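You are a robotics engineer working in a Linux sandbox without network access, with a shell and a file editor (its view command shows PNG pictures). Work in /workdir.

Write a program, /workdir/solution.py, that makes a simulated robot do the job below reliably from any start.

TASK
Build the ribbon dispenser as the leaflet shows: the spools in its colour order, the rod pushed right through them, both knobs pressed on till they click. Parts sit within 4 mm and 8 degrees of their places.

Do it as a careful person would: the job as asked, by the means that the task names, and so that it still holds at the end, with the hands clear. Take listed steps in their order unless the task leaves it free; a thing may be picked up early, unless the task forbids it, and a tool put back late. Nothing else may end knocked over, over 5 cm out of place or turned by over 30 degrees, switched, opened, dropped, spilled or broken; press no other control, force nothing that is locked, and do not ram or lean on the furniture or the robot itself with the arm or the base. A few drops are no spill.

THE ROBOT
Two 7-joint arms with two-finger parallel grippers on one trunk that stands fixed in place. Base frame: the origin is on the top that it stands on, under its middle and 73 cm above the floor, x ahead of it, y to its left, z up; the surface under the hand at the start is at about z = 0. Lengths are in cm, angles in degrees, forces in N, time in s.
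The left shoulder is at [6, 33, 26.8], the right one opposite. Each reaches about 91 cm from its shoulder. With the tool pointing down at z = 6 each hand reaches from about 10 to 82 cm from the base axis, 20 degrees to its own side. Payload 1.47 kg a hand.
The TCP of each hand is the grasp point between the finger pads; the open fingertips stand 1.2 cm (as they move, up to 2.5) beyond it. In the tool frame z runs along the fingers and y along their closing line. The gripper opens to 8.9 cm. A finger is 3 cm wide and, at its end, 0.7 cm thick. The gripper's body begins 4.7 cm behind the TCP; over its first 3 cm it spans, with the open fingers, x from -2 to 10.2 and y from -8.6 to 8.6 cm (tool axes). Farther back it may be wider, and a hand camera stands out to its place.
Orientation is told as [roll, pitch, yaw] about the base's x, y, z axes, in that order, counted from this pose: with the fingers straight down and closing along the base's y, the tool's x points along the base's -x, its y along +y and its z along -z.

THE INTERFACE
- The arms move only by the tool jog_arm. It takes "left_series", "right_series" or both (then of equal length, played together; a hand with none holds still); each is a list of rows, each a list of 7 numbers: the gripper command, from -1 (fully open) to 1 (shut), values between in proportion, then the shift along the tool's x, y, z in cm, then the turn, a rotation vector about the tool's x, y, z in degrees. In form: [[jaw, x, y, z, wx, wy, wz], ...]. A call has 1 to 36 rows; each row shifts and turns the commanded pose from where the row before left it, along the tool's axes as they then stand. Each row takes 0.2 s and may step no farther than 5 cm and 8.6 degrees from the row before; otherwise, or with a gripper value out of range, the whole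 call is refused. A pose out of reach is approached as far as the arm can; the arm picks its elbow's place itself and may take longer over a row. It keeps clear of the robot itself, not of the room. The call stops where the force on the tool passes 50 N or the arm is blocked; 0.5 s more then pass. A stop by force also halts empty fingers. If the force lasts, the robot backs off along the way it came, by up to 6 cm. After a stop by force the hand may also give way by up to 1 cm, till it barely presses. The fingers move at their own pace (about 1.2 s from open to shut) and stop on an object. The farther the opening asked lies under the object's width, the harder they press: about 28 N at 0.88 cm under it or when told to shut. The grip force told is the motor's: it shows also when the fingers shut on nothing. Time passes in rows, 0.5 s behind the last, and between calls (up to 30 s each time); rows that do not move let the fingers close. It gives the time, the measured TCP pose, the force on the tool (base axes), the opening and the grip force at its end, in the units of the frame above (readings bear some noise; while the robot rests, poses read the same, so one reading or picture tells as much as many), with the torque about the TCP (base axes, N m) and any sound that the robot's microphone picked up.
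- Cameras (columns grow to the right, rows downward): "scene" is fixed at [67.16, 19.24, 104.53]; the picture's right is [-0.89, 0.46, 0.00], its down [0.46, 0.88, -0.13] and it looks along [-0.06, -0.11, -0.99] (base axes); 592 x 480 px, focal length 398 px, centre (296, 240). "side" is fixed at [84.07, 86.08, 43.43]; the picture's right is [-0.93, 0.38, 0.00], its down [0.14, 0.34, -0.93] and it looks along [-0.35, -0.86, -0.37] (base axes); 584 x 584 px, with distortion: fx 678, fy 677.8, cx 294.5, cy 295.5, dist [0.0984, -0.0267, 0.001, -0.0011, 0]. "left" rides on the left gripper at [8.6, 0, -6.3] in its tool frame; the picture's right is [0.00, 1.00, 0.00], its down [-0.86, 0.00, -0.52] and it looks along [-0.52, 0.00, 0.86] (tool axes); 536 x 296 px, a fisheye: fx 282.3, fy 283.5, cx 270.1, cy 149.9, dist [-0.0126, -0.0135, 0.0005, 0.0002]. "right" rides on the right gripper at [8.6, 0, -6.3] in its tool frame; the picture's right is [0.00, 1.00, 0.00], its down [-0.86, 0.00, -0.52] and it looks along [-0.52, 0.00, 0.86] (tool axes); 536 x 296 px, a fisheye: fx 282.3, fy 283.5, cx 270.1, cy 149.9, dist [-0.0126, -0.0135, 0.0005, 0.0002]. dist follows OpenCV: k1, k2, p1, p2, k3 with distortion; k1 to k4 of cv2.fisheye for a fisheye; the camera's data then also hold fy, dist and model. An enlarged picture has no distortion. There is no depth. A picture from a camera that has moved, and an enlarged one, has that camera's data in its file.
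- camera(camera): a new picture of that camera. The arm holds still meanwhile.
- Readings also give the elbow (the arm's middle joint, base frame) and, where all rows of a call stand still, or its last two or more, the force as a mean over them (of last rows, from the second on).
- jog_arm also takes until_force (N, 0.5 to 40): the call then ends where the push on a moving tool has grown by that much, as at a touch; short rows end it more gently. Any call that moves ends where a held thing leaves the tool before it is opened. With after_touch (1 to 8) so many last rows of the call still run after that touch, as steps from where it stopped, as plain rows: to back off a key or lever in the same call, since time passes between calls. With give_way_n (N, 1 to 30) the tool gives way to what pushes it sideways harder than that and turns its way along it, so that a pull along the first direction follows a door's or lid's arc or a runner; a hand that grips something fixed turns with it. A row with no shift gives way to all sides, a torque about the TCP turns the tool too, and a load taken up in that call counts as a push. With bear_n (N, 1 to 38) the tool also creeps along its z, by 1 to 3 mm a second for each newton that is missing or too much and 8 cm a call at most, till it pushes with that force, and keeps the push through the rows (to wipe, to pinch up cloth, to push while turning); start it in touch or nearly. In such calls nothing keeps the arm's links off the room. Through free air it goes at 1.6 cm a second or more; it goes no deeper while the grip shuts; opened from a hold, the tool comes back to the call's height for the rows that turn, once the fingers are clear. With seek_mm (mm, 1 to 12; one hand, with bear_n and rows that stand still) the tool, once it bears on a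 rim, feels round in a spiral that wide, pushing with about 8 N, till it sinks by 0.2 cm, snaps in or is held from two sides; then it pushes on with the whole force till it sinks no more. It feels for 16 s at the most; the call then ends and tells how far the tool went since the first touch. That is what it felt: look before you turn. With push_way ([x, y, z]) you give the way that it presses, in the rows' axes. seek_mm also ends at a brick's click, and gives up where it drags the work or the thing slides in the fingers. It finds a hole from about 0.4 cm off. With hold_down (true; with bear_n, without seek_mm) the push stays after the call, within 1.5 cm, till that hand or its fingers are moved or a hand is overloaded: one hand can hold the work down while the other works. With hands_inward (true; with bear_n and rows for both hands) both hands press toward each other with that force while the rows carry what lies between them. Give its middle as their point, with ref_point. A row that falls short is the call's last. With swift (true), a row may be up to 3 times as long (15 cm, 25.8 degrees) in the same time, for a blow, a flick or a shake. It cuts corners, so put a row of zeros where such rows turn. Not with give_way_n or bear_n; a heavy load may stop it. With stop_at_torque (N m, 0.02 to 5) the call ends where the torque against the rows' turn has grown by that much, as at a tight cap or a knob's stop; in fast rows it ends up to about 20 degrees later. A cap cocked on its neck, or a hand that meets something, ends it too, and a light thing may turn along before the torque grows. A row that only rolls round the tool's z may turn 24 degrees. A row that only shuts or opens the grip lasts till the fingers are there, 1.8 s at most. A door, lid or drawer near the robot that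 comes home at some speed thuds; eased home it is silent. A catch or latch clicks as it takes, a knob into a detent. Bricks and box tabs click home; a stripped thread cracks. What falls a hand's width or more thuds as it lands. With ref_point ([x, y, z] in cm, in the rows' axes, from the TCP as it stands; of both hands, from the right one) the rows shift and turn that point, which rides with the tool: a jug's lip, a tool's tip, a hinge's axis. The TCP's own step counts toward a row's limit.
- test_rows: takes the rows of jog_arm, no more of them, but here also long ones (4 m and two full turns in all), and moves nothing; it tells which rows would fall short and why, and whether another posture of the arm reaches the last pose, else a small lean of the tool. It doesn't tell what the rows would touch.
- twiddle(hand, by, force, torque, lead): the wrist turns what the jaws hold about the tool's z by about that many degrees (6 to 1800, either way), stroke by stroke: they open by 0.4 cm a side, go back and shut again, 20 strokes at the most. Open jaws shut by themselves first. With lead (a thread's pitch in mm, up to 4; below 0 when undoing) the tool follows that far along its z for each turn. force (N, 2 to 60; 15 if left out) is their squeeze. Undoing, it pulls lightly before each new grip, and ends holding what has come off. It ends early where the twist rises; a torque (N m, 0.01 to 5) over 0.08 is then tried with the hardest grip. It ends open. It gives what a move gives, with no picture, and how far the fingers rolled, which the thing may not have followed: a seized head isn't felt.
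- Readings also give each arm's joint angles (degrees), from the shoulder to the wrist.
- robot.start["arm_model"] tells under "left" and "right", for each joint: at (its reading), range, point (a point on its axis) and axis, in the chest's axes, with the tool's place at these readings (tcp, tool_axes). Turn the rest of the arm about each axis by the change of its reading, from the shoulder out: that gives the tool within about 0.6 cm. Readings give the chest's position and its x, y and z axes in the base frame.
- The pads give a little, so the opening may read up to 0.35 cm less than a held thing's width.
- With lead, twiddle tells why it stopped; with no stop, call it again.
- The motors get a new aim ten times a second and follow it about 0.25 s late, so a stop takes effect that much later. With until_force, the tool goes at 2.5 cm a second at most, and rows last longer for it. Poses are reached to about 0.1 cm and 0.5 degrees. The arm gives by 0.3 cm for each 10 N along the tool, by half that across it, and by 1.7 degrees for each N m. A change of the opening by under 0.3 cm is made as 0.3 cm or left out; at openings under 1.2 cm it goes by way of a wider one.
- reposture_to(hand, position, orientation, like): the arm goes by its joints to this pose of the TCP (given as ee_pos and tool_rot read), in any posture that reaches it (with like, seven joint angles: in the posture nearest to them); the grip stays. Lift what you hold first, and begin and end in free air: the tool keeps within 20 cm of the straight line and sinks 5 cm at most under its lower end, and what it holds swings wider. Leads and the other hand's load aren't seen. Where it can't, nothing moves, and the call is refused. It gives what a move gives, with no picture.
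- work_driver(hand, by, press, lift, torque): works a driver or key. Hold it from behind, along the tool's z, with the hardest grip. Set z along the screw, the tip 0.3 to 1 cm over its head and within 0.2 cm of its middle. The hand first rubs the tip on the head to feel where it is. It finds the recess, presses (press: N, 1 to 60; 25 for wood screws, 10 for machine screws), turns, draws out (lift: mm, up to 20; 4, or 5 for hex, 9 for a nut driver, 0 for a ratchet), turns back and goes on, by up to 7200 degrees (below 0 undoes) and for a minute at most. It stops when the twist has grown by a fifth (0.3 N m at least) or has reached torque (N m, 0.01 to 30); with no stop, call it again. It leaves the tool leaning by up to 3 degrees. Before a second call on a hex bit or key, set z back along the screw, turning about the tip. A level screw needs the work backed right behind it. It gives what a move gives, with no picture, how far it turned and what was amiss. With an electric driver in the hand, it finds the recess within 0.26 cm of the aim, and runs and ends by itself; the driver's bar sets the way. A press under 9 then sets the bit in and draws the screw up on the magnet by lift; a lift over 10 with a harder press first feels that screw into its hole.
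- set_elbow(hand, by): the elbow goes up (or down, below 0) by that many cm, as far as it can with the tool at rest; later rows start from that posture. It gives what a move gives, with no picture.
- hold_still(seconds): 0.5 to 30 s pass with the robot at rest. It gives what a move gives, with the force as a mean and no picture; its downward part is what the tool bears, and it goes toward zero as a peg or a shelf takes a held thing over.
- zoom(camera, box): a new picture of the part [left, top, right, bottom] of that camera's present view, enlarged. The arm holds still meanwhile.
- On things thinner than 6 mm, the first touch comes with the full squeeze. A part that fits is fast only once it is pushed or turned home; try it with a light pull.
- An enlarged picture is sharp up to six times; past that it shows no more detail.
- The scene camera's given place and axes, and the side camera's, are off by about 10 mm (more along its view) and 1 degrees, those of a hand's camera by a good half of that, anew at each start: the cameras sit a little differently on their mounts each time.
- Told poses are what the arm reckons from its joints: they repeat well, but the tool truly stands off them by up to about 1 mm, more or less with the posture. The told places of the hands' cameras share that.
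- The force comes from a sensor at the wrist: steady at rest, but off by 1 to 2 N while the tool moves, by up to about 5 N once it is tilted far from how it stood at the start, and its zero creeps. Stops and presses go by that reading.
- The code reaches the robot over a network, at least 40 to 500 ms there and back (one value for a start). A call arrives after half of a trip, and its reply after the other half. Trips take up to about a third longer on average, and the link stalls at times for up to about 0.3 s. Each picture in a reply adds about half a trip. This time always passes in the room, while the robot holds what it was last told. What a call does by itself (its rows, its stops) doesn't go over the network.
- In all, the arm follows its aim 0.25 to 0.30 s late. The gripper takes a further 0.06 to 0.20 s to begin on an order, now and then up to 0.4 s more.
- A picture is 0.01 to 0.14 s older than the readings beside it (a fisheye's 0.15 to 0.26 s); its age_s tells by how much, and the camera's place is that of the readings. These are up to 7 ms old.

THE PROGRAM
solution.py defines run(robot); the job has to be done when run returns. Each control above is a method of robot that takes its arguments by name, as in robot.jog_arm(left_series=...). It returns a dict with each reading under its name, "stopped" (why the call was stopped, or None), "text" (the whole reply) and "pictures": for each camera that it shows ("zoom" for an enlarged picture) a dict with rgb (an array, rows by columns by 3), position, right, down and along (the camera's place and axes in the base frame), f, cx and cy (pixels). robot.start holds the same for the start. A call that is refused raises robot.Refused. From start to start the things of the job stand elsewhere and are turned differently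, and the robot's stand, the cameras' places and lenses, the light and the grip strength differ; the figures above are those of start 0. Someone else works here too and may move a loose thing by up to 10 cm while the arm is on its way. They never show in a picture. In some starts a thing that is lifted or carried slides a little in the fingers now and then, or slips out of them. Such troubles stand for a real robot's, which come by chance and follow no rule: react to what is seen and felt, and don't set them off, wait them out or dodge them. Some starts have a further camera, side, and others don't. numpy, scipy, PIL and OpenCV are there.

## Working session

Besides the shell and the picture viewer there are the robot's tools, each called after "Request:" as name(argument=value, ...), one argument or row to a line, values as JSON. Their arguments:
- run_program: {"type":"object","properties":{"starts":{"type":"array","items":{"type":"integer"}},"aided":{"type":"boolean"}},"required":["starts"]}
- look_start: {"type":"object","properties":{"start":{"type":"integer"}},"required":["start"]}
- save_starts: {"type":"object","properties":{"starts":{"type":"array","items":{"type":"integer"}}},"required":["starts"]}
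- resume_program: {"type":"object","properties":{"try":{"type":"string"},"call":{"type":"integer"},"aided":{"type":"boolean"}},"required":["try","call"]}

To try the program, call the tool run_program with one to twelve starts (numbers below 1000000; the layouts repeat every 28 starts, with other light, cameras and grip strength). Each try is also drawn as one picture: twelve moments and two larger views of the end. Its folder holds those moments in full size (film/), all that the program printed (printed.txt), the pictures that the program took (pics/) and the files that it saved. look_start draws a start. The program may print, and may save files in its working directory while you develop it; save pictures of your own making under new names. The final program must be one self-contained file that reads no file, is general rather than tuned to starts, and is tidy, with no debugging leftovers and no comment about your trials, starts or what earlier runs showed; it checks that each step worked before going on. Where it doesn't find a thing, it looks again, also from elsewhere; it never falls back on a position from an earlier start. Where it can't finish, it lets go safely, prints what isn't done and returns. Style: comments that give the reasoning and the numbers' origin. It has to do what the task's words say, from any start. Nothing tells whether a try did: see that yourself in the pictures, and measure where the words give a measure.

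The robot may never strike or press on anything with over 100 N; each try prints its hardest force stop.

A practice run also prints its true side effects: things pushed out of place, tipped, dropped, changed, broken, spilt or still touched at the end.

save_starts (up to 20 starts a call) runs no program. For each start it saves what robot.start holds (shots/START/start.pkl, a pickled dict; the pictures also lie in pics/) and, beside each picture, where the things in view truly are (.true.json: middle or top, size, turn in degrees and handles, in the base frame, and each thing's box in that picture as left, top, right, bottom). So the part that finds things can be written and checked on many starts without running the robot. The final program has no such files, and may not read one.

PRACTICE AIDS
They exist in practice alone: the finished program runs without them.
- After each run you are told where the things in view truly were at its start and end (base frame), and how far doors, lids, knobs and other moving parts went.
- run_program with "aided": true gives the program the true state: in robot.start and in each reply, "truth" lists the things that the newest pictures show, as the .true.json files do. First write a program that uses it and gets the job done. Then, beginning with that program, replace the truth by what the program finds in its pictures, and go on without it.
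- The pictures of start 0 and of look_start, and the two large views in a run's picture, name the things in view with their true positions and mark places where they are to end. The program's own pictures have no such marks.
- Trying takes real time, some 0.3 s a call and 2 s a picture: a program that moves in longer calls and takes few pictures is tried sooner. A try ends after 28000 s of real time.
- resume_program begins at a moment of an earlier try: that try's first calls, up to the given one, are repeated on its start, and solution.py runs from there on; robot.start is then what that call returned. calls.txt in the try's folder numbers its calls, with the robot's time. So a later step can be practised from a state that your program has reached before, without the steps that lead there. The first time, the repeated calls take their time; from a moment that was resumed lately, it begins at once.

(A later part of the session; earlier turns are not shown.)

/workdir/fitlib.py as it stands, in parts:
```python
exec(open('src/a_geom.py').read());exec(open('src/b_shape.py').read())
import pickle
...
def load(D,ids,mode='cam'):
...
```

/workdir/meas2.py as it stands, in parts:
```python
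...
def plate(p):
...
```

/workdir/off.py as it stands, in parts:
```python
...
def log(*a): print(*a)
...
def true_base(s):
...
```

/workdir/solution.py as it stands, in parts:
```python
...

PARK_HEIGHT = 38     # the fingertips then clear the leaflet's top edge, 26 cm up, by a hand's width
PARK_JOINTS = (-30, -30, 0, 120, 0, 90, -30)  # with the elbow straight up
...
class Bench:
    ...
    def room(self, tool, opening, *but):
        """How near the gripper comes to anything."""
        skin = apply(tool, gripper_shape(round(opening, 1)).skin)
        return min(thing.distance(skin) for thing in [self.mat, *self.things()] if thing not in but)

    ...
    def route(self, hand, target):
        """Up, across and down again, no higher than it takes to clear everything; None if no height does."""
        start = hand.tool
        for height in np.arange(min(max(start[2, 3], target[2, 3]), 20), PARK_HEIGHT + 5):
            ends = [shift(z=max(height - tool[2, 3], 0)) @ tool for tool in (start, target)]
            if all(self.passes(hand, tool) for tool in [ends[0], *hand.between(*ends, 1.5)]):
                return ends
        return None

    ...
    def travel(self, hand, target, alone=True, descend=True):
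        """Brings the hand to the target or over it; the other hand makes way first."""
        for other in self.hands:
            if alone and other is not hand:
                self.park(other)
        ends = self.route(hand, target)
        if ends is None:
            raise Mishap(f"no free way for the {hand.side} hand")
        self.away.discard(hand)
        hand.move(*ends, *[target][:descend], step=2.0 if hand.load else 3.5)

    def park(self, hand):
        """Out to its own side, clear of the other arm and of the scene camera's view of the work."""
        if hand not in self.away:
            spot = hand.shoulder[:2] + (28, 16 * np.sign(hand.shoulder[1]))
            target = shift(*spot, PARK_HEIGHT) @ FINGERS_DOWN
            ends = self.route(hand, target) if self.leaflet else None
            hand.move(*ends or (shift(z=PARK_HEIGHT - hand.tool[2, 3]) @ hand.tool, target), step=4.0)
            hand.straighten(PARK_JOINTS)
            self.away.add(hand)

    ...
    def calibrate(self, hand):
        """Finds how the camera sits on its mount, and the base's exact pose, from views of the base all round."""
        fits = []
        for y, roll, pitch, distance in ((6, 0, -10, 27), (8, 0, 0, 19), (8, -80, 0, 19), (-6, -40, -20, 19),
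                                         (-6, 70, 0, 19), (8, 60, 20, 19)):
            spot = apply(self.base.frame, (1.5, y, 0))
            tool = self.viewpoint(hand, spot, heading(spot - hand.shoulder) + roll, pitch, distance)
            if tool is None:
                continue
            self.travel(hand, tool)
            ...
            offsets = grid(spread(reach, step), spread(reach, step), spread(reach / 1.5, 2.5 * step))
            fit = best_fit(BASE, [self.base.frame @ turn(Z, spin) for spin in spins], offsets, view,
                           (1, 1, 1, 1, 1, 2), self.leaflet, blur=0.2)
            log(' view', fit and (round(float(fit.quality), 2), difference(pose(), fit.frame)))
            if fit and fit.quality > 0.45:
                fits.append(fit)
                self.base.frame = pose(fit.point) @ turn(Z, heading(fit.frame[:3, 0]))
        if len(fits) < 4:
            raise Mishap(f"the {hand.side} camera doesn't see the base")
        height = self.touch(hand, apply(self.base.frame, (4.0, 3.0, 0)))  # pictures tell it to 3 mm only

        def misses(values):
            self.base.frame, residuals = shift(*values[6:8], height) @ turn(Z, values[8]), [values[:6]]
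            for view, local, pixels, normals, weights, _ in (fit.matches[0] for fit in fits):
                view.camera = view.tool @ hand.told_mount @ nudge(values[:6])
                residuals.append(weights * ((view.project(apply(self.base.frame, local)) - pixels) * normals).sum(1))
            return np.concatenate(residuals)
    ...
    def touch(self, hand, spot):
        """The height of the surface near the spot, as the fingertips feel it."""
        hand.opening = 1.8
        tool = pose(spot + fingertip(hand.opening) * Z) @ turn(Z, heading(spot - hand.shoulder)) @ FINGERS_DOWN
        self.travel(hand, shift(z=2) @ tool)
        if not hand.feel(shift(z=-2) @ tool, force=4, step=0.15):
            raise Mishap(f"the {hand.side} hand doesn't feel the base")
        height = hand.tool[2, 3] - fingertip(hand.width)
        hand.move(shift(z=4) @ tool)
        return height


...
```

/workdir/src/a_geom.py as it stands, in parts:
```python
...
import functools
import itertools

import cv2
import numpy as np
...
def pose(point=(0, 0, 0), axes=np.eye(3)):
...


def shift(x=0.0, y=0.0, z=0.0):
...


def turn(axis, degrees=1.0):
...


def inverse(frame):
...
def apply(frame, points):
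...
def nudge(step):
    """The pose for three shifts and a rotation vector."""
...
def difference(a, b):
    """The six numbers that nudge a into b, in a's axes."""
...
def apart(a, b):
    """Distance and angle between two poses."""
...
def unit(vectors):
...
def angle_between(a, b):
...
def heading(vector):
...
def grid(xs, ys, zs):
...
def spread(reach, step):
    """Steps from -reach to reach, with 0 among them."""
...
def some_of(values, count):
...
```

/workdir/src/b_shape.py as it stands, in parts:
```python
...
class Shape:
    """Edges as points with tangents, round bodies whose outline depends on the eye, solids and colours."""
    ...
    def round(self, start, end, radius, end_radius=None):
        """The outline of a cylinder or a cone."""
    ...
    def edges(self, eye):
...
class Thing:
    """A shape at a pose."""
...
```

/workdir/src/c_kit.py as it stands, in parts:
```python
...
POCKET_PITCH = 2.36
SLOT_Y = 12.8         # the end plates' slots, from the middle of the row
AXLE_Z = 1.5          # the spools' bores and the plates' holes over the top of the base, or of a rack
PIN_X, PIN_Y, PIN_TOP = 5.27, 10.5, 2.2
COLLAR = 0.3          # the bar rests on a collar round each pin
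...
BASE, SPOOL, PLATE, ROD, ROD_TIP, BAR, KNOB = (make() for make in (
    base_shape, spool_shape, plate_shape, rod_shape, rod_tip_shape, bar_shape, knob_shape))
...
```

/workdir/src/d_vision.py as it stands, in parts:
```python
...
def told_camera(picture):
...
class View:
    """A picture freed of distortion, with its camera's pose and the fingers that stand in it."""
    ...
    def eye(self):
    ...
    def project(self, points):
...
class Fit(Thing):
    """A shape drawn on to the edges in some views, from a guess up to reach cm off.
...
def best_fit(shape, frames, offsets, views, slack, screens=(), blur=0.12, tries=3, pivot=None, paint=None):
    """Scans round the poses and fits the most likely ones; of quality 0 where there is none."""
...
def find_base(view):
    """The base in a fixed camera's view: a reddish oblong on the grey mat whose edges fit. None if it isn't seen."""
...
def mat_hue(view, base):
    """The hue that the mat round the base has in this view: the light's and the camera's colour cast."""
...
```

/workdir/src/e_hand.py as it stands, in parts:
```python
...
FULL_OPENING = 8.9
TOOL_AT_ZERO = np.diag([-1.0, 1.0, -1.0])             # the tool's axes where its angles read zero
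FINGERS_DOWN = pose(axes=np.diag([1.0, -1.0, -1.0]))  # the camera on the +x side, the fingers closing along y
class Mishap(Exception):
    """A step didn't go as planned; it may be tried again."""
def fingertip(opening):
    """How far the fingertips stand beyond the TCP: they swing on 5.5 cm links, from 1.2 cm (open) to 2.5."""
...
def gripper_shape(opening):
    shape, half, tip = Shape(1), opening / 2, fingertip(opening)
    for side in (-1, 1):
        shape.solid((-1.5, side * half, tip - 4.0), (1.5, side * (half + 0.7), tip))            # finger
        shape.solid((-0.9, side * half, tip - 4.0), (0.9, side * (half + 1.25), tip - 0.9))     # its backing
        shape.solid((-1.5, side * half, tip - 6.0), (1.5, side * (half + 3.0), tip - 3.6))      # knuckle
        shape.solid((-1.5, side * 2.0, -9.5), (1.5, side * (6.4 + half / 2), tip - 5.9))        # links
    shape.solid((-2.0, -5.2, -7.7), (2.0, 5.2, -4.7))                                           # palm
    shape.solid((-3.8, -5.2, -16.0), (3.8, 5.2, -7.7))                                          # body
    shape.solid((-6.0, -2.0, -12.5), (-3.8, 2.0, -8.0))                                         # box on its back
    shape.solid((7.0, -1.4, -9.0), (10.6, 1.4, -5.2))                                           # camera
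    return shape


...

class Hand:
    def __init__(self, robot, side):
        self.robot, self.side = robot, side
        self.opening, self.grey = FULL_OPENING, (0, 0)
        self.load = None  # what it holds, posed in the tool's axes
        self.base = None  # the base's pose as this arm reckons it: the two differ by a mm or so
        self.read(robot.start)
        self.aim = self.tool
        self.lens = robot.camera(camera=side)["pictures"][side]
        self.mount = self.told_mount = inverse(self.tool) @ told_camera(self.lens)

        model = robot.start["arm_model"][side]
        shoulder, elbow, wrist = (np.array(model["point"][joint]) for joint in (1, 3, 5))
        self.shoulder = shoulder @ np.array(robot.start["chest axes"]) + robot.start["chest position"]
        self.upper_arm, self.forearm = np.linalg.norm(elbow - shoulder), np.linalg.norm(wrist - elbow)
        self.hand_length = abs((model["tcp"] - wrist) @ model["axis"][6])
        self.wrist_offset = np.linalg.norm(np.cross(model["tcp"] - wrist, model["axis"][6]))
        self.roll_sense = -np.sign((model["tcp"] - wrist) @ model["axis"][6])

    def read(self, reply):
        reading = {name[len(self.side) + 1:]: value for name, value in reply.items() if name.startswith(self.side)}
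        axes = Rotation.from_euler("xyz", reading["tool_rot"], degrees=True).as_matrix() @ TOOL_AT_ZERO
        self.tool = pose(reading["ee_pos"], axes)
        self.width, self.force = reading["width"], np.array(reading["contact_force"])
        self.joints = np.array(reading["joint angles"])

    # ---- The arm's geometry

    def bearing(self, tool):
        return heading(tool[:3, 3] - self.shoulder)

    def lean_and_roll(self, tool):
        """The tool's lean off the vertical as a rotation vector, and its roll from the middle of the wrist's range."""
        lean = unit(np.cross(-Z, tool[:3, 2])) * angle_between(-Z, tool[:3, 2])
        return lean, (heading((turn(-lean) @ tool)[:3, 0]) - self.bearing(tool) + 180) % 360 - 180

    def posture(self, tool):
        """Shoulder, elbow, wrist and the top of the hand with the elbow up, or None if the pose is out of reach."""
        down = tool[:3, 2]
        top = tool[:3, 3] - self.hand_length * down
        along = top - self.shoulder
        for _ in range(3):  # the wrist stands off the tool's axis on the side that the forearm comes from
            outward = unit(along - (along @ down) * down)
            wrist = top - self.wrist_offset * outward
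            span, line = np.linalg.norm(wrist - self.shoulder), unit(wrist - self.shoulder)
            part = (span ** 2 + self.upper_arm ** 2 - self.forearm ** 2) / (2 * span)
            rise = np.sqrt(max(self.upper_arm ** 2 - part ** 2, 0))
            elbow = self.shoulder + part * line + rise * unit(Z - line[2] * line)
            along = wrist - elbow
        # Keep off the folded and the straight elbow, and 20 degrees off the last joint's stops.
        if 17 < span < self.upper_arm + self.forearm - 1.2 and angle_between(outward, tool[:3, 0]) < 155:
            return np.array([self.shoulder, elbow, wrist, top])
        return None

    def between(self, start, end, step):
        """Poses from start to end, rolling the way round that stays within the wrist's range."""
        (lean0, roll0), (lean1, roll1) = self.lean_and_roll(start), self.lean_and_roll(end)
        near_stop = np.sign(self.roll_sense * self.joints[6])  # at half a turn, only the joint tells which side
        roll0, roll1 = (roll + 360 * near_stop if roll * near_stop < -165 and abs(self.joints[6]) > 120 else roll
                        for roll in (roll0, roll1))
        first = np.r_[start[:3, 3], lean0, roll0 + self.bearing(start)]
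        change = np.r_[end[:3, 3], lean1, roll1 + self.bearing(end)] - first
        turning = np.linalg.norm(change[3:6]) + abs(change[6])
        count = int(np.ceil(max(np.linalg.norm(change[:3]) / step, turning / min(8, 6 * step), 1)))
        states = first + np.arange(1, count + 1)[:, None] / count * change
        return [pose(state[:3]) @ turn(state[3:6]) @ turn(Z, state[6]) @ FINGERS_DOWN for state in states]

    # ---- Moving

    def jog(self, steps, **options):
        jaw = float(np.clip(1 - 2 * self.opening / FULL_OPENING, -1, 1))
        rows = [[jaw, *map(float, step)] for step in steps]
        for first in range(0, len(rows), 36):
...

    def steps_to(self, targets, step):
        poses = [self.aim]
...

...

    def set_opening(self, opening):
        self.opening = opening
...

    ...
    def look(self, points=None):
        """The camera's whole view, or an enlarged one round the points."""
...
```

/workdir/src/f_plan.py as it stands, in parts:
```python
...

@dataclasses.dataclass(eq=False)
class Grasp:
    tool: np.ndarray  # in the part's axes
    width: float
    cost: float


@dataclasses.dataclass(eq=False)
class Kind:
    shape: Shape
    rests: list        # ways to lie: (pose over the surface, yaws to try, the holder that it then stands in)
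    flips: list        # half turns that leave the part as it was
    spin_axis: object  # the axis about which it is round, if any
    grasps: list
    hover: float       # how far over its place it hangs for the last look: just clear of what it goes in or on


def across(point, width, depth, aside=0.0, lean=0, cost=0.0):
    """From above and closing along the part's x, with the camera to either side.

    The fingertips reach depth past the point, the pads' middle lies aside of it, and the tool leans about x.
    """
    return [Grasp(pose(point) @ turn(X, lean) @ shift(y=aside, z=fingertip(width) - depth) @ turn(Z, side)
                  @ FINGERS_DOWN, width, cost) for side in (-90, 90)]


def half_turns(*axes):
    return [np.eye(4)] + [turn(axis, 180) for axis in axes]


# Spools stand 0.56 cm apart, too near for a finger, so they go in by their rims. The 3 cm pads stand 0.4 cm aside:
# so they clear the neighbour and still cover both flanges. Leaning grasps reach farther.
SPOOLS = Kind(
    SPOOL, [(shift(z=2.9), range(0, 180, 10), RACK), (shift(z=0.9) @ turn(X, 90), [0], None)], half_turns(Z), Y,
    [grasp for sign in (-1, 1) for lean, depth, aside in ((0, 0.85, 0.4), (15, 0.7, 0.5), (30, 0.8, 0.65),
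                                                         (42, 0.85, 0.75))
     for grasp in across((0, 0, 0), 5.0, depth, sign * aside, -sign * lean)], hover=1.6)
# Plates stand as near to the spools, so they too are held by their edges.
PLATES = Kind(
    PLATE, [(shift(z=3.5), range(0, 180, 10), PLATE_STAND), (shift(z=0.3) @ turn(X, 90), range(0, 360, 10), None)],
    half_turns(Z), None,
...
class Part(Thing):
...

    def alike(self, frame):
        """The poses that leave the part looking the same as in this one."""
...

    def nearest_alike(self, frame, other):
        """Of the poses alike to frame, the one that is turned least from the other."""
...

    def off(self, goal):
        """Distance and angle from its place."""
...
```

```bash
cd /workdir && cat > ed.py <<'E'
def sub(f,a,b):
    f='/workdir/src/'+f; s=open(f).read(); assert s.count(a)==1,(f,a,s.count(a)); open(f,'w').write(s.replace(a,b))
def span(f,a,b,new):
    f='/workdir/src/'+f; s=open(f).read(); i=s.index(a); j=s.index(b,i+1) if b else len(s); open(f,'w').write(s[:i]+new+s[j:])
E
python3 - <<'E'
exec(open('/workdir/ed.py').read())
f='e_hand.py'
s=open('src/'+f).read().replace('Shape(1)','Shape()');open('src/'+f,'w').write(s)
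span(f,'class Hand:','    def between(','''class Hand:
    def __init__(self, robot, side):
        self.robot, self.side = robot, side
        self.opening, self.grey, self.clicks = FULL_OPENING, (0, 0), 0
        self.load = None  # what it holds, posed in the tool's axes
        self.base = None  # the base's pose as this arm reckons it: the two differ by a mm or so
        self.read(robot.start)
        self.aim = self.tool
        self.lens = robot.camera(camera=side)["pictures"][side]
        self.mount = self.told_mount = inverse(self.tool) @ told_camera(self.lens)

        self.model = model = {name: np.array(robot.start["arm_model"][side][name])
                              for name in ("at", "point", "axis", "tcp", "tool_axes")}
        self.chest = pose(robot.start["chest position"], np.transpose(robot.start["chest axes"]))
        shoulder, elbow, wrist = model["point"][[1, 3, 5]]
        self.shoulder = apply(self.chest, shoulder)
        self.upper_arm, self.forearm = np.linalg.norm(elbow - shoulder), np.linalg.norm(wrist - elbow)
        self.elbow_offset = np.linalg.norm(np.cross(elbow - shoulder, model["axis"][2]))
        self.hand_length = abs((model["tcp"] - wrist) @ model["axis"][6])
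        self.wrist_offset = np.linalg.norm(np.cross(model["tcp"] - wrist, model["axis"][6]))
        self.roll_sense = -np.sign((model["tcp"] - wrist) @ model["axis"][6])

    def read(self, reply):
        reading = {name[len(self.side) + 1:]: value for name, value in reply.items() if name.startswith(self.side)}
        axes = Rotation.from_euler("xyz", reading["tool_rot"], degrees=True).as_matrix() @ TOOL_AT_ZERO
        self.tool = pose(reading["ee_pos"], axes)
        self.width, self.force = reading["width"], np.array(reading["contact_force"])
        self.joints, self.elbow = np.array(reading["joint angles"]), np.array(reading["elbow"])
        self.clicks += bool(re.search(r"heard:.*(snap|click)", reply["text"]))

    @property
    def holding(self):
        """Told to go 1 cm under a part's width, empty fingers get there."""
        return self.width > self.opening + 0.4

    # ---- The arm's geometry

    def bearing(self, tool):
        return heading(tool[:3, 3] - self.shoulder)

    def lean_and_roll(self, tool):
        """The tool's lean off the vertical as a rotation vector, and its roll from the middle of the wrist's range."""
        lean = unit(np.cross(-Z, tool[:3, 2])) * angle_between(-Z, tool[:3, 2])
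        return lean, (heading((turn(-lean) @ tool)[:3, 0]) - self.bearing(tool) + 180) % 360 - 180

    def posture(self, tool, swivel=0):
        """The arm's spine from the shoulder to the gripper, with the elbow swung that far out of its highest place.

        None where the elbow would be folded up or stretched straight.
        """
        down = tool[:3, 2]
        top = tool[:3, 3] - self.hand_length * down
        along = top - self.shoulder
        for _ in range(3):  # the wrist stands off the tool's axis on the side that the forearm comes from
            wrist = top - self.wrist_offset * unit(along - (along @ down) * down)
            span, line = np.linalg.norm(wrist - self.shoulder), unit(wrist - self.shoulder)
            part = (span ** 2 + self.upper_arm ** 2 - self.forearm ** 2) / (2 * span)
            bend = (np.cos(np.radians(swivel)) * unit(Z - line[2] * line)
                    + np.sin(np.radians(swivel)) * unit(line[0] * Y - line[1] * X))
            elbow = self.shoulder + part * line + np.sqrt(max(self.upper_arm ** 2 - part ** 2, 0)) * bend
            along = wrist - elbow
        if not 17 < span < self.upper_arm + self.forearm - 1.0:
            return None
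        upper = unit(elbow - self.shoulder)
        crank = elbow + self.elbow_offset * unit((line @ upper) * upper - line)  # the upper arm's axis ends here
        return np.array([self.shoulder, crank, elbow, wrist, top, tool[:3, 3] - 16 * down])

    def reaches(self, tool):
        """Whether it gets there with the wrist neither straight nor flipped, and 20 degrees off its last stop."""
        spine = self.posture(tool)
        if spine is None:
            return False
        elbow, wrist, top = spine[2:5]
        return (angle_between(wrist - elbow, tool[:3, 2]) > 32 and angle_between(top - wrist, tool[:3, 0]) < 155
                and unit(top - wrist) @ (unit(wrist - self.shoulder) + Z) > -0.3)

    def reckon(self, joints):
        """The elbow's place and the tool's pose at these joint angles."""
        frames = [self.chest]
        for point, axis, angle in zip(self.model["point"], self.model["axis"], joints - self.model["at"]):
            frames.append(frames[-1] @ pose(point) @ turn(unit(axis), angle) @ pose(-point))
        return apply(frames[3], self.model["point"][3]), frames[-1] @ pose(self.model["tcp"], self.model["tool_axes"].T)

''')
span(f,'    def steps_to(','    def set_opening(','''    def path(self, targets, step):
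        poses = [self.aim]
        for target in targets:
            poses += self.between(poses[-1], target, step)
        return poses

    def steps_to(self, targets, step):
        poses = self.path(targets, step)
        return [difference(a, b) for a, b in zip(poses, poses[1:])]

    def move(self, *targets, step=3.0):
        """Through free air, step cm to a row."""
        reply = self.jog(self.steps_to(targets, step))
        if not reply["stopped"] and apart(self.tool, targets[-1])[0] > 0.25:  # it began bent by a push
            reply = self.jog(self.steps_to(targets[-1:], step))
        distance, angle = apart(self.tool, targets[-1])
        if reply["stopped"] or distance > 1 or angle > 3:
            raise Mishap(f"the {self.side} arm fell short: {reply['stopped'] or 'out of reach'}")

    def settle(self, target, lever):
        """Goes by the readings till points as far as lever from the TCP are within 0.8 mm sideways.

        The joints stick in small steps and then jump, so each new try takes a run-up.
        """
        self.move(target, step=1.0)
        for _ in range(4):
            if np.hypot(np.linalg.norm((self.tool - target)[:2, 3]), lever * np.radians(apart(self.tool, target)[1])) < 0.08:
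                break
            self.move(shift(0.06, 0.06, 0.6) @ target @ turn(Z, 1.5), target, step=0.3)

    def feel(self, *targets, force, step=0.3):
        """Towards the targets; True if the push grew by force on the way. Short steps keep the overshoot small."""
        stopped = self.jog(self.steps_to(targets, step), until_force=force)["stopped"]
        if stopped and "force" not in stopped:
            raise Mishap(f"the {self.side} arm fell short: {stopped}")
        return bool(stopped)

    def press(self, force, floor):
        """From a light touch: pushes down up to the force, the TCP's height floor or a click, and eases off.

        The arm gives mostly in its shoulder, by 0.4 mm a newton. Aimed straight down it would therefore also
        shove outward and drag the loose mat; so it aims round the shoulder and yields to what pushes sideways.
        """
        rest, clicks, aim = self.force, self.clicks, self.tool[:3, 3]
        out = self.tool[:3, 3] - self.shoulder
        way = np.r_[out[:2] * out[2] / (out[:2] @ out[:2]), -1]
        for _ in range(14):
            push = self.force - rest
            if push[2] > force - 1 or self.tool[2, 3] < floor or self.clicks > clicks:
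                break
            step = way * np.clip(0.04 * (force - push[2]), 0.08, 0.12 + force / 250) + np.r_[0.015 * push[:2], 0]
            aim = aim + step
            if self.jog([np.r_[step @ self.tool[:3, :3], 0, 0, 0]])["stopped"]:
                return
            log('   press', self.tool[:3, 3], self.force)
        self.jog([np.r_[(self.tool[:3, 3] - aim) @ self.tool[:3, :3] / 2, 0, 0, 0]] * 2)
        log('   eased', self.tool[:3, 3], self.force)
        self.aim = self.tool

    def reposture(self, joints):
        angles = Rotation.from_matrix(self.tool[:3, :3] @ TOOL_AT_ZERO).as_euler("xyz", degrees=True)
        self.read(self.robot.reposture_to(hand=self.side, position=self.tool[:3, 3].tolist(),
                                          orientation=angles.tolist(), like=[float(angle) for angle in joints]))
        self.aim = self.tool
        log('  repostured', self.joints, np.array(joints))

    def swing_elbow(self, swivel):
        """With the tool at rest; in short stages, since the joints' straight way leads the tool astray."""
        def misses(joints):
            elbow, tool = self.reckon(joints)
            return np.r_[difference(self.tool, tool), 0.2 * (elbow - stage)]

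        for _ in range(5):
            spine = self.posture(self.tool, swivel)
            if spine is None or np.linalg.norm(spine[2] - self.elbow) < 2.5:
                break
            stage = self.elbow + unit(spine[2] - self.elbow) * min(6, np.linalg.norm(spine[2] - self.elbow))
            self.reposture(least_squares(misses, self.joints).x)

''')
sub('a_geom.py','import itertools\n','import itertools\nimport re\n')

f='f_plan.py'
span(f,'@dataclasses.dataclass(eq=False)\nclass Kind','    def alike(','''@dataclasses.dataclass(eq=False)
class Kind:
    shape: Shape
    flips: list        # half turns that leave the part as it was
    spin_axis: object  # the axis about which it is round, if any
    rests: list        # how it may lie on a flat top
    leanings: list     # how it may lie against something
    grasps: list
    hover: float       # how far over its place it hangs for the last look: just clear of what it goes in or on
    caught: float      # from this height down, its place holds it from all sides


def across(point, width, lean, beside, below, cost=0.0):
    """From above, closing along the part's x and leaning towards +y; with the camera to the -y and the +y side.

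    The corners of the 3 cm pads reach by beside to the -y side of the point, and by below under it.
    """
    tip = np.add(point, (0, 1.5 * np.cos(np.radians(lean)) - beside, 1.5 * np.sin(np.radians(lean)) - below))
    tool = pose(tip) @ turn(X, -lean) @ shift(z=fingertip(width))
    return [Grasp(tool @ turn(Z, side) @ FINGERS_DOWN, width, cost) for side in (-90, 90)]


def grasps(point, width, *ways):
    return [grasp for way in ways for grasp in across(point, width, *way)]


def half_turns(*axes):
    return [np.eye(4)] + [turn(axis, 180) for axis in axes]


def all_round(height, tilts, step, sweep=360, spins=(0,)):
    return [turn(Z, yaw) @ shift(z=height) @ turn(X, tilt) @ turn(Y, spin)
            for tilt in tilts for spin in spins for yaw in np.arange(0, sweep, step)]


# Spools stand 0.56 cm apart, too near for a finger, so they go in by their rims. The pads end short of the
# neighbour, 1.46 cm aside, and of the base, 1.5 cm below. Leaning grasps reach farther. Those that end within the
# part's own thickness take it off a flat top, to stand it up after a fall.
SPOOLS = Kind(
    SPOOL, half_turns(Z), Y, all_round(0.9, [90], 360) + all_round(2.5, [0], 10, 180), all_round(2.2, range(15, 90, 15), 15),
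    grasps((0, 0, 0), 5.0, (0, 1.1, 0.85), (15, 1.15, 1.2), (30, 1.2, 1.25), (42, 1.2, 1.25, 1), (42, 2.0, 1.0),
           (55, 2.0, 1.0), (32, 0.7, 1.25, 2), (42, 0.7, 1.25, 4)), hover=1.6, caught=0.6)
# Plates stand as near to the spools, so they too are held by their edges.
PLATES = Kind(
    PLATE, half_turns(Z), None, all_round(0.3, [90], 10) + all_round(3.5, [0], 10, 180),
    all_round(1.5, (45, 70), 15, spins=range(0, 360, 30)),
    grasps((0, 0, 0), 5.6, (0, 0.9, 1.1), (20, 1.2, 1.25), (35, 1.6, 1.25), (32, 0.12, 1.3, 2), (42, 0.12, 1.3, 4)),
    hover=2.0, caught=0.9)
# The pads stay 0.4 cm behind the handle's face, so that it can go right up to the plate.
RODS = Kind(
    ROD, half_turns(), Y, all_round(0.9, [1.1], 1.5), all_round(2, (-10, -5, 5, 10), 1.5),
    grasps((0, 1.9, 0), 1.8, (0, 1.5, 1.15), (0, 1.5, 0.65, 1)), hover=1.0, caught=0.4)
# The bar is held off its middle, so that the camera looks down on one of its holes.
BARS = Kind(
    BAR, half_turns(X, Y, Z), None, all_round(0.5, [0], 2, 180) + all_round(0.8, [0], 2, 180, [90]),
    all_round(1.5, (6, 12), 2, spins=(0, 90)), grasps((0, 3.5, 0), 1.6, (0, 1.5, 0.3))[1:], hover=2.4, caught=1.2)
KNOBS = Kind(
    KNOB, half_turns(), Z, [pose()] + all_round(0.9, [90], 15) + all_round(1.7, [180], 360), all_round(1, (40, 140), 30),
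    grasps((0, 0, 0.7), 1.8, (0, 1.5, 0.45), (32, 0.7, 1.05, 2), (42, 0.7, 1.2, 4))[1:], hover=1.4, caught=0.52)


class Part(Thing):
    """Its frame is None while it is held or lost. seat and home, where it first lay, are in the base's axes."""

    def __init__(self, kind, name, seat, paint=None):
        super().__init__(kind.shape, None)
        self.kind, self.name, self.seat, self.home = kind, name, seat, None
        self.paint, self.done = paint or kind.shape.paint, False

''')
span(f,'    def off(',None,'''    def off(self, frame, goal):
        """How far any of its points lies beside its place at the goal, and how far over it."""
        skin = some_of(self.shape.skin, 80)
        offsets = apply(frame, skin) - apply(self.nearest_alike(goal, frame), skin)
        return np.linalg.norm(offsets[:, :2], axis=1).max(), offsets[:, 2].max()


def parts_in_order(colours):
    """The leaflet's steps: the spools one after the other, the end plates, the rod, the guide bar, the knobs."""
    ends = ((-1, "first"), (1, "second"))
    return [*[Part(SPOOLS, f"{colour} spool", shift(0, (place - 4.5) * POCKET_PITCH, AXLE_Z), colour)
              for place, colour in enumerate(colours)],
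            *[Part(PLATES, f"{name} end plate", shift(0, end * SLOT_Y, AXLE_Z)) for end, name in ends],
            Part(RODS, "rod", shift(0, SLOT_Y + 0.3, AXLE_Z)), Part(BARS, "guide bar", shift(PIN_X, 0, COLLAR + 0.5)),
            *[Part(KNOBS, f"{name} knob", shift(PIN_X, end * PIN_Y, COLLAR + 1)) for end, name in ends]]
''')
E
cat > src/g_bench.py <<'E'
# --------------------------------------------------------------------------------------------------
# The bench: what stands where, and how the hands get about among it
# --------------------------------------------------------------------------------------------------

PARK_HEIGHT = 38     # the fingertips then clear the leaflet's top edge, 26 cm up, by a hand's width
PARK_JOINTS = (-30, -30, 0, 120, 0, 90, -30)  # with the elbow straight up
LINK_RADIUS = 5.3    # of the arm's links and joints
SWIVELS = (0, -15, 15, -30, 30, -45, 45)


class Bench:
    def __init__(self, robot):
        self.robot = robot
        self.hands = [Hand(robot, side) for side in ("left", "right")]
        self.away = set()  # the parked hands
        self.base, self.ground, self.leaflet, self.holders, self.parts = Thing(BASE, None), [], [], [], []

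    def things(self, *but):
        return [thing for thing in [self.base, *self.leaflet, *self.holders, *self.parts]
                if thing.frame is not None and thing not in but]

    def move_base(self, change):
        """The base has turned out to lie elsewhere; so then does the mat, with all that is on it."""
        for thing in self.ground + self.things(*self.leaflet):
            thing.frame = change @ thing.frame
        for hand in self.hands:
            hand.base = change @ hand.base

    def nearest_hand(self, point):
        return min(self.hands, key=lambda hand: np.linalg.norm(point - hand.shoulder))

    # ---- Room to move

    def room(self, tool, opening, *but):
        """How near the gripper comes to anything."""
        skin = apply(tool, gripper_shape(round(opening, 1)).skin)
        return min((thing.distance(skin) for thing in self.ground + self.things(*but)), default=2)

    def elbow_room(self, hand, tool, swivel):
        """How near the arm comes to the leaflet, the one tall thing on the bench."""
        spine = hand.posture(tool, swivel)
        if spine is None:
            return -LINK_RADIUS
        spine = np.linspace(spine[:-1], spine[1:], 20).reshape(-1, 3)
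        return min((thing.distance(spine, upto=8) for thing in self.leaflet), default=8) - LINK_RADIUS

    def arm_fits(self, hand, tool):
        return any(self.elbow_room(hand, tool, swivel) > 0.6 for swivel in SWIVELS)

    def passes(self, hand, tool):
        if hand.load:  # with room for it to slide down in the fingers
            skin = apply(tool @ hand.load.frame, hand.load.shape.skin) - Z
            if min(thing.distance(skin) for thing in self.ground + self.things()) < 0.7:
                return False
        return self.room(tool, max(hand.width, hand.opening)) > 1.0 and self.arm_fits(hand, tool)

    def route(self, hand, target):
        """Up, across and down again, no higher than it takes to clear everything; None if no height does."""
        start = hand.tool
        for height in np.arange(min(max(start[2, 3], target[2, 3]), 20), PARK_HEIGHT + 5):
            ends = [shift(z=max(height - tool[2, 3], 0)) @ tool for tool in (start, target)]
            if all(self.passes(hand, tool) for tool in hand.between(*ends, 1.5)):
                return ends
        return None

    def follow(self, hand, targets):
        """Moves through the targets. Where the upper arm may graze the leaflet, the elbow is steered step by step."""
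        step = 2.0 if hand.load else 3.5
        poses = hand.path(targets, 3.5)
        rooms = np.array([[self.elbow_room(hand, tool, swivel) for swivel in SWIVELS] for tool in poses])
        tight, done = (rooms.min(1) < 1) & (rooms.max(1) > -LINK_RADIUS), 0
        for index in np.flatnonzero(tight[1:]):
            if index > done:
                hand.move(*poses[done + 1:index + 1], step=step)
            hand.swing_elbow(SWIVELS[rooms[index + 1:][tight[index + 1:]].min(0).argmax()])
            done = index
        hand.move(*poses[done + 1:] if done else targets, step=step)

    def travel(self, hand, target, alone=True, descend=True):
        """Brings the hand to the target or over it; the other hand makes way first."""
        for other in self.hands:
            if alone and other is not hand:
                self.park(other)
        ends = self.route(hand, target)
        if ends is None:
            raise Mishap(f"no free way for the {hand.side} hand")
        self.away.discard(hand)
        self.follow(hand, ends + [target] * descend)

    def park(self, hand):
        """Out to its own side, clear of the other arm and of the scene camera's view of the work."""
        if hand not in self.away:
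            spot = hand.shoulder[:2] + (28, 16 * np.sign(hand.shoulder[1]))
            target = shift(*spot, PARK_HEIGHT) @ FINGERS_DOWN
            ends = self.route(hand, target) if self.leaflet else None
            self.follow(hand, ends or [shift(z=PARK_HEIGHT - hand.tool[2, 3]) @ hand.tool, target])
            if np.abs(hand.joints - PARK_JOINTS).max() > 35:  # the elbow wanders, till a joint would meet its stop
                hand.reposture(PARK_JOINTS)
            self.away.add(hand)

    def go_and_see(self, hand, point, yaws, pitches, distance, alone=True):
        """Takes the first of these stands that has room, with the point in the middle of the picture. False if none."""
        for pitch, yaw in itertools.product(pitches, yaws):
            tool = turn(Z, yaw) @ turn(Y, pitch) @ FINGERS_DOWN
            tool = pose(point - apply(tool @ hand.mount, distance * Z), tool[:3, :3])
            hand.opening = FULL_OPENING
            if hand.reaches(tool) and self.arm_fits(hand, tool) and self.room(tool, FULL_OPENING) > 1.5:
                if self.route(hand, tool):
                    self.travel(hand, tool, alone)
                    return True
        return False

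    # ---- The hands' cameras

    def calibrate(self, hand):
        """Finds how the camera sits on its mount, and the base's exact pose, from views of the base all round."""
        fits, base = [], self.base.frame
        for y, roll, pitch, distance in ((6, 0, -10, 27), (8, 0, 0, 19), (8, -80, 0, 19), (-6, -40, -20, 19),
                                         (-6, 70, 0, 19), (8, 60, 20, 19), (10, 110, 0, 21), (10, -30, -20, 21)):
            spot = apply(base, (1.5, y, 0))
            if len(fits) == 6 or not self.go_and_see(hand, spot, [heading(spot - hand.shoulder) + roll], [pitch], distance):
                continue
            view = hand.look(apply(base, grid((-4, 7), (y - 7, y + 7), [0])) if fits else None)
            view.grey = hand.grey = mat_hue(view, base)
            # The scene camera is up to 4 cm off; two views of a hand's camera disagree by up to 2 cm.
            spins, reach, step = ([0], 2.2, 0.2) if fits else (spread(3, 1.5), 4.5, 0.3)
            offsets = grid(spread(reach, step), spread(reach, step), spread(reach / 1.5, 2.5 * step))
            fit = best_fit(BASE, [base @ turn(Z, spin) for spin in spins], offsets, [view], (1, 1, 1, 1, 1, 2),
                           self.leaflet, blur=0.2)
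            log(' view', fit.quality, difference(pose(), fit.frame))
            if fit.quality > 0.45:
                fits.append(fit)
                base = pose(fit.point) @ turn(Z, heading(fit.frame[:3, 0]))
        if len(fits) < 4:
            raise Mishap(f"the {hand.side} camera doesn't see the base")
        height = self.touch(hand, apply(base, (4.0, 3.0, 0)))  # pictures tell it to 3 mm only

        def misses(values):
            hand.base, residuals = shift(*values[6:8], height) @ turn(Z, values[8]), [values[:6]]
            for view, local, pixels, normals, weights, _ in (fit.matches[0] for fit in fits):
                view.camera = view.tool @ hand.told_mount @ nudge(values[:6])
                residuals.append(weights * ((view.project(apply(hand.base, local)) - pixels) * normals).sum(1))
            return np.concatenate(residuals)

        values = np.r_[np.zeros(6), base[:2, 3], heading(base[:3, 0])]
        for _ in range(3):  # with the views in agreement, edges that lie close together are told apart anew
            values = least_squares(misses, values, loss="soft_l1", f_scale=1.0).x
            misses(values)
            fits = [Fit(BASE, hand.base, [fit.matches[0][0]], (0.003, 0.003, 0.003, 0.01, 0.01, 0.01),
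                        self.leaflet, reach=0.06) for fit in fits]
        hand.mount = hand.told_mount @ nudge(values[:6])
        for thing in [self.base, *self.ground]:
            thing.frame = hand.base
        log('calib', hand.side, values.round(3).tolist(), height, [round(float(f.quality), 2) for f in fits])

    def touch(self, hand, spot):
        """The height of the surface near the spot, as the fingertips feel it."""
        hand.opening = 1.8
        tool = pose(spot + fingertip(hand.opening) * Z) @ turn(Z, heading(spot - hand.shoulder)) @ FINGERS_DOWN
        self.travel(hand, shift(z=2) @ tool)
        if not hand.feel(shift(z=-2) @ tool, force=4, step=0.15):
            raise Mishap(f"the {hand.side} hand doesn't feel the base")
        height = hand.tool[2, 3] - fingertip(hand.width)
        hand.move(shift(z=4) @ tool)
        return height
E
grep -h "^leaflet\| view" runs/014_start{1,5,3,9}/log.txt | cut -c1-90 | awk '/leaflet/{c=0} c++<3'; cat > t8.py <<'E'
exec(open('off.py').read())
for s in range(0,28):
    p=pickle.load(open(f'shots/{s}/start.pkl','rb'))['pictures']['scene'];v=View(p,told_camera(p));B,_=true_base(s)
    print(difference(B,find_base(v).frame)[[0,1,2,5]].round(1).tolist(),end=' ')
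E
python3 t8.py
```

```text
leaflet [22.93 -7.45 11.96] 0.86
 view (0.75, ([41.83, -2.76,  4.74,  0.09,  0.28, -0.17]))
 view (0.53, ([41.94, -2.91,  4.17,  0.08, -0.7 , -0.03]))
leaflet [19.14  1.04 14.69] 0.86
 view (0.74, ([40.  ,  7.7 ,  3.63, -0.59,  0.35,  0.25]))
 view (0.84, ([40.1 ,  7.65,  3.74, -0.36,  0.3 ,  0.25]))
leaflet [ 39.65 -44.04  14.78] 0.89
 view (0.76, ([ 52.25, -21.57,   3.36,  -0.09,  -0.04,  44.69]))
 view (0.77, ([ 52.1 , -21.66,   3.32,   0.01,  -0.3 ,  44.65]))
leaflet [20.67  5.29 11.77] 0.83
 view (0.77, ([40.62, -1.98,  4.13, -0.  ,  0.58, -0.13]))
 view (0.75, ([40.74, -2.17,  4.2 ,  0.31, -0.57, -0.3 ]))
[2.3, -0.5, -0.9, -0.1] [0.3, -2.0, -1.1, 0.7] [1.7, -0.8, -1.6, -1.0] [1.7, -1.0, 1.1, -0.6] [0.9, -1.2, -0.1, -0.5] [-1.4, -1.3, 0.7, -0.1] [1.2, 1.8, -0.6, 0.3] [0.3, 0.6, 0.4, 0.9] [0.5, 0.1, 1.0, 0.1] [1.1, 0.3, -1.2, -1.1] [0.9, 0.6, 1.5, -0.7] [1.4, 0.7, -0.1, -1.6] [-0.4, -1.4, 1.1, 0.3] [0.3, -0.6, 0.6, -0.6] [1.4, 0.9, -0.2, 0.7] [1.7, -0.1, 1.3, 1.1] [1.8, 1.1, 0.8, 0.0] [-1.0, 2.7, 0.5, -0.2] [0.7, -0.2, -1.0, 0.1] [1.0, -0.4, 1.5, 0.6] [0.5, 0.4, -0.7, 1.5] [-0.1, -1.6, 1.0, -0.6] [-0.5, -0.2, -0.4, 0.7] [0.3, -0.4, -1.0, -0.1] [1.4, -0.1, -1.3, -0.1] [-1.0, 2.0, 0.2, -0.2] [-0.8, -2.4, 0.5, 0.5] [-1.1, 0.8, -0.3, -0.2] 
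```

```bash
cd /workdir && ls && wc -l src/*.py && cat build.sh
```

```text
a.py
an1.py
an2.py
build.sh
dev_aided.py
dev_model.py
dev_probe.py
dev_res.py
dev_x.py
devlog.py
ed.py
fitlib.py
lib.py
m.py
meas1.py
meas2.py
meas3.py
mkres.py
mont.py
off.py
p_base.pkl
pics
pre.py
probe.py
runs
shots
solution.py
src
src_old
start0
t1.py
t2.py
t3.py
t4.py
t5.py
t6.py
t7.py
t8.py
v
   84 src/a_geom.py
  140 src/b_shape.py
  165 src/c_kit.py
  291 src/d_vision.py
  265 src/e_hand.py
  112 src/f_plan.py
  165 src/g_bench.py
   61 src/h_find.py
  162 src/i_job.py
 1445 total
#!/bin/bash
# build.sh [devfile...]
python3 - "$@" <<'P'
import glob,sys
parts=[open(f).read().rstrip('\n') for f in sorted(glob.glob('src/*.py'))+sys.argv[1:]]
open('solution.py','w').write('\n\n\n'.join(parts)+'\n')
P
python3 -c "import ast;ast.parse(open('solution.py').read())"
```

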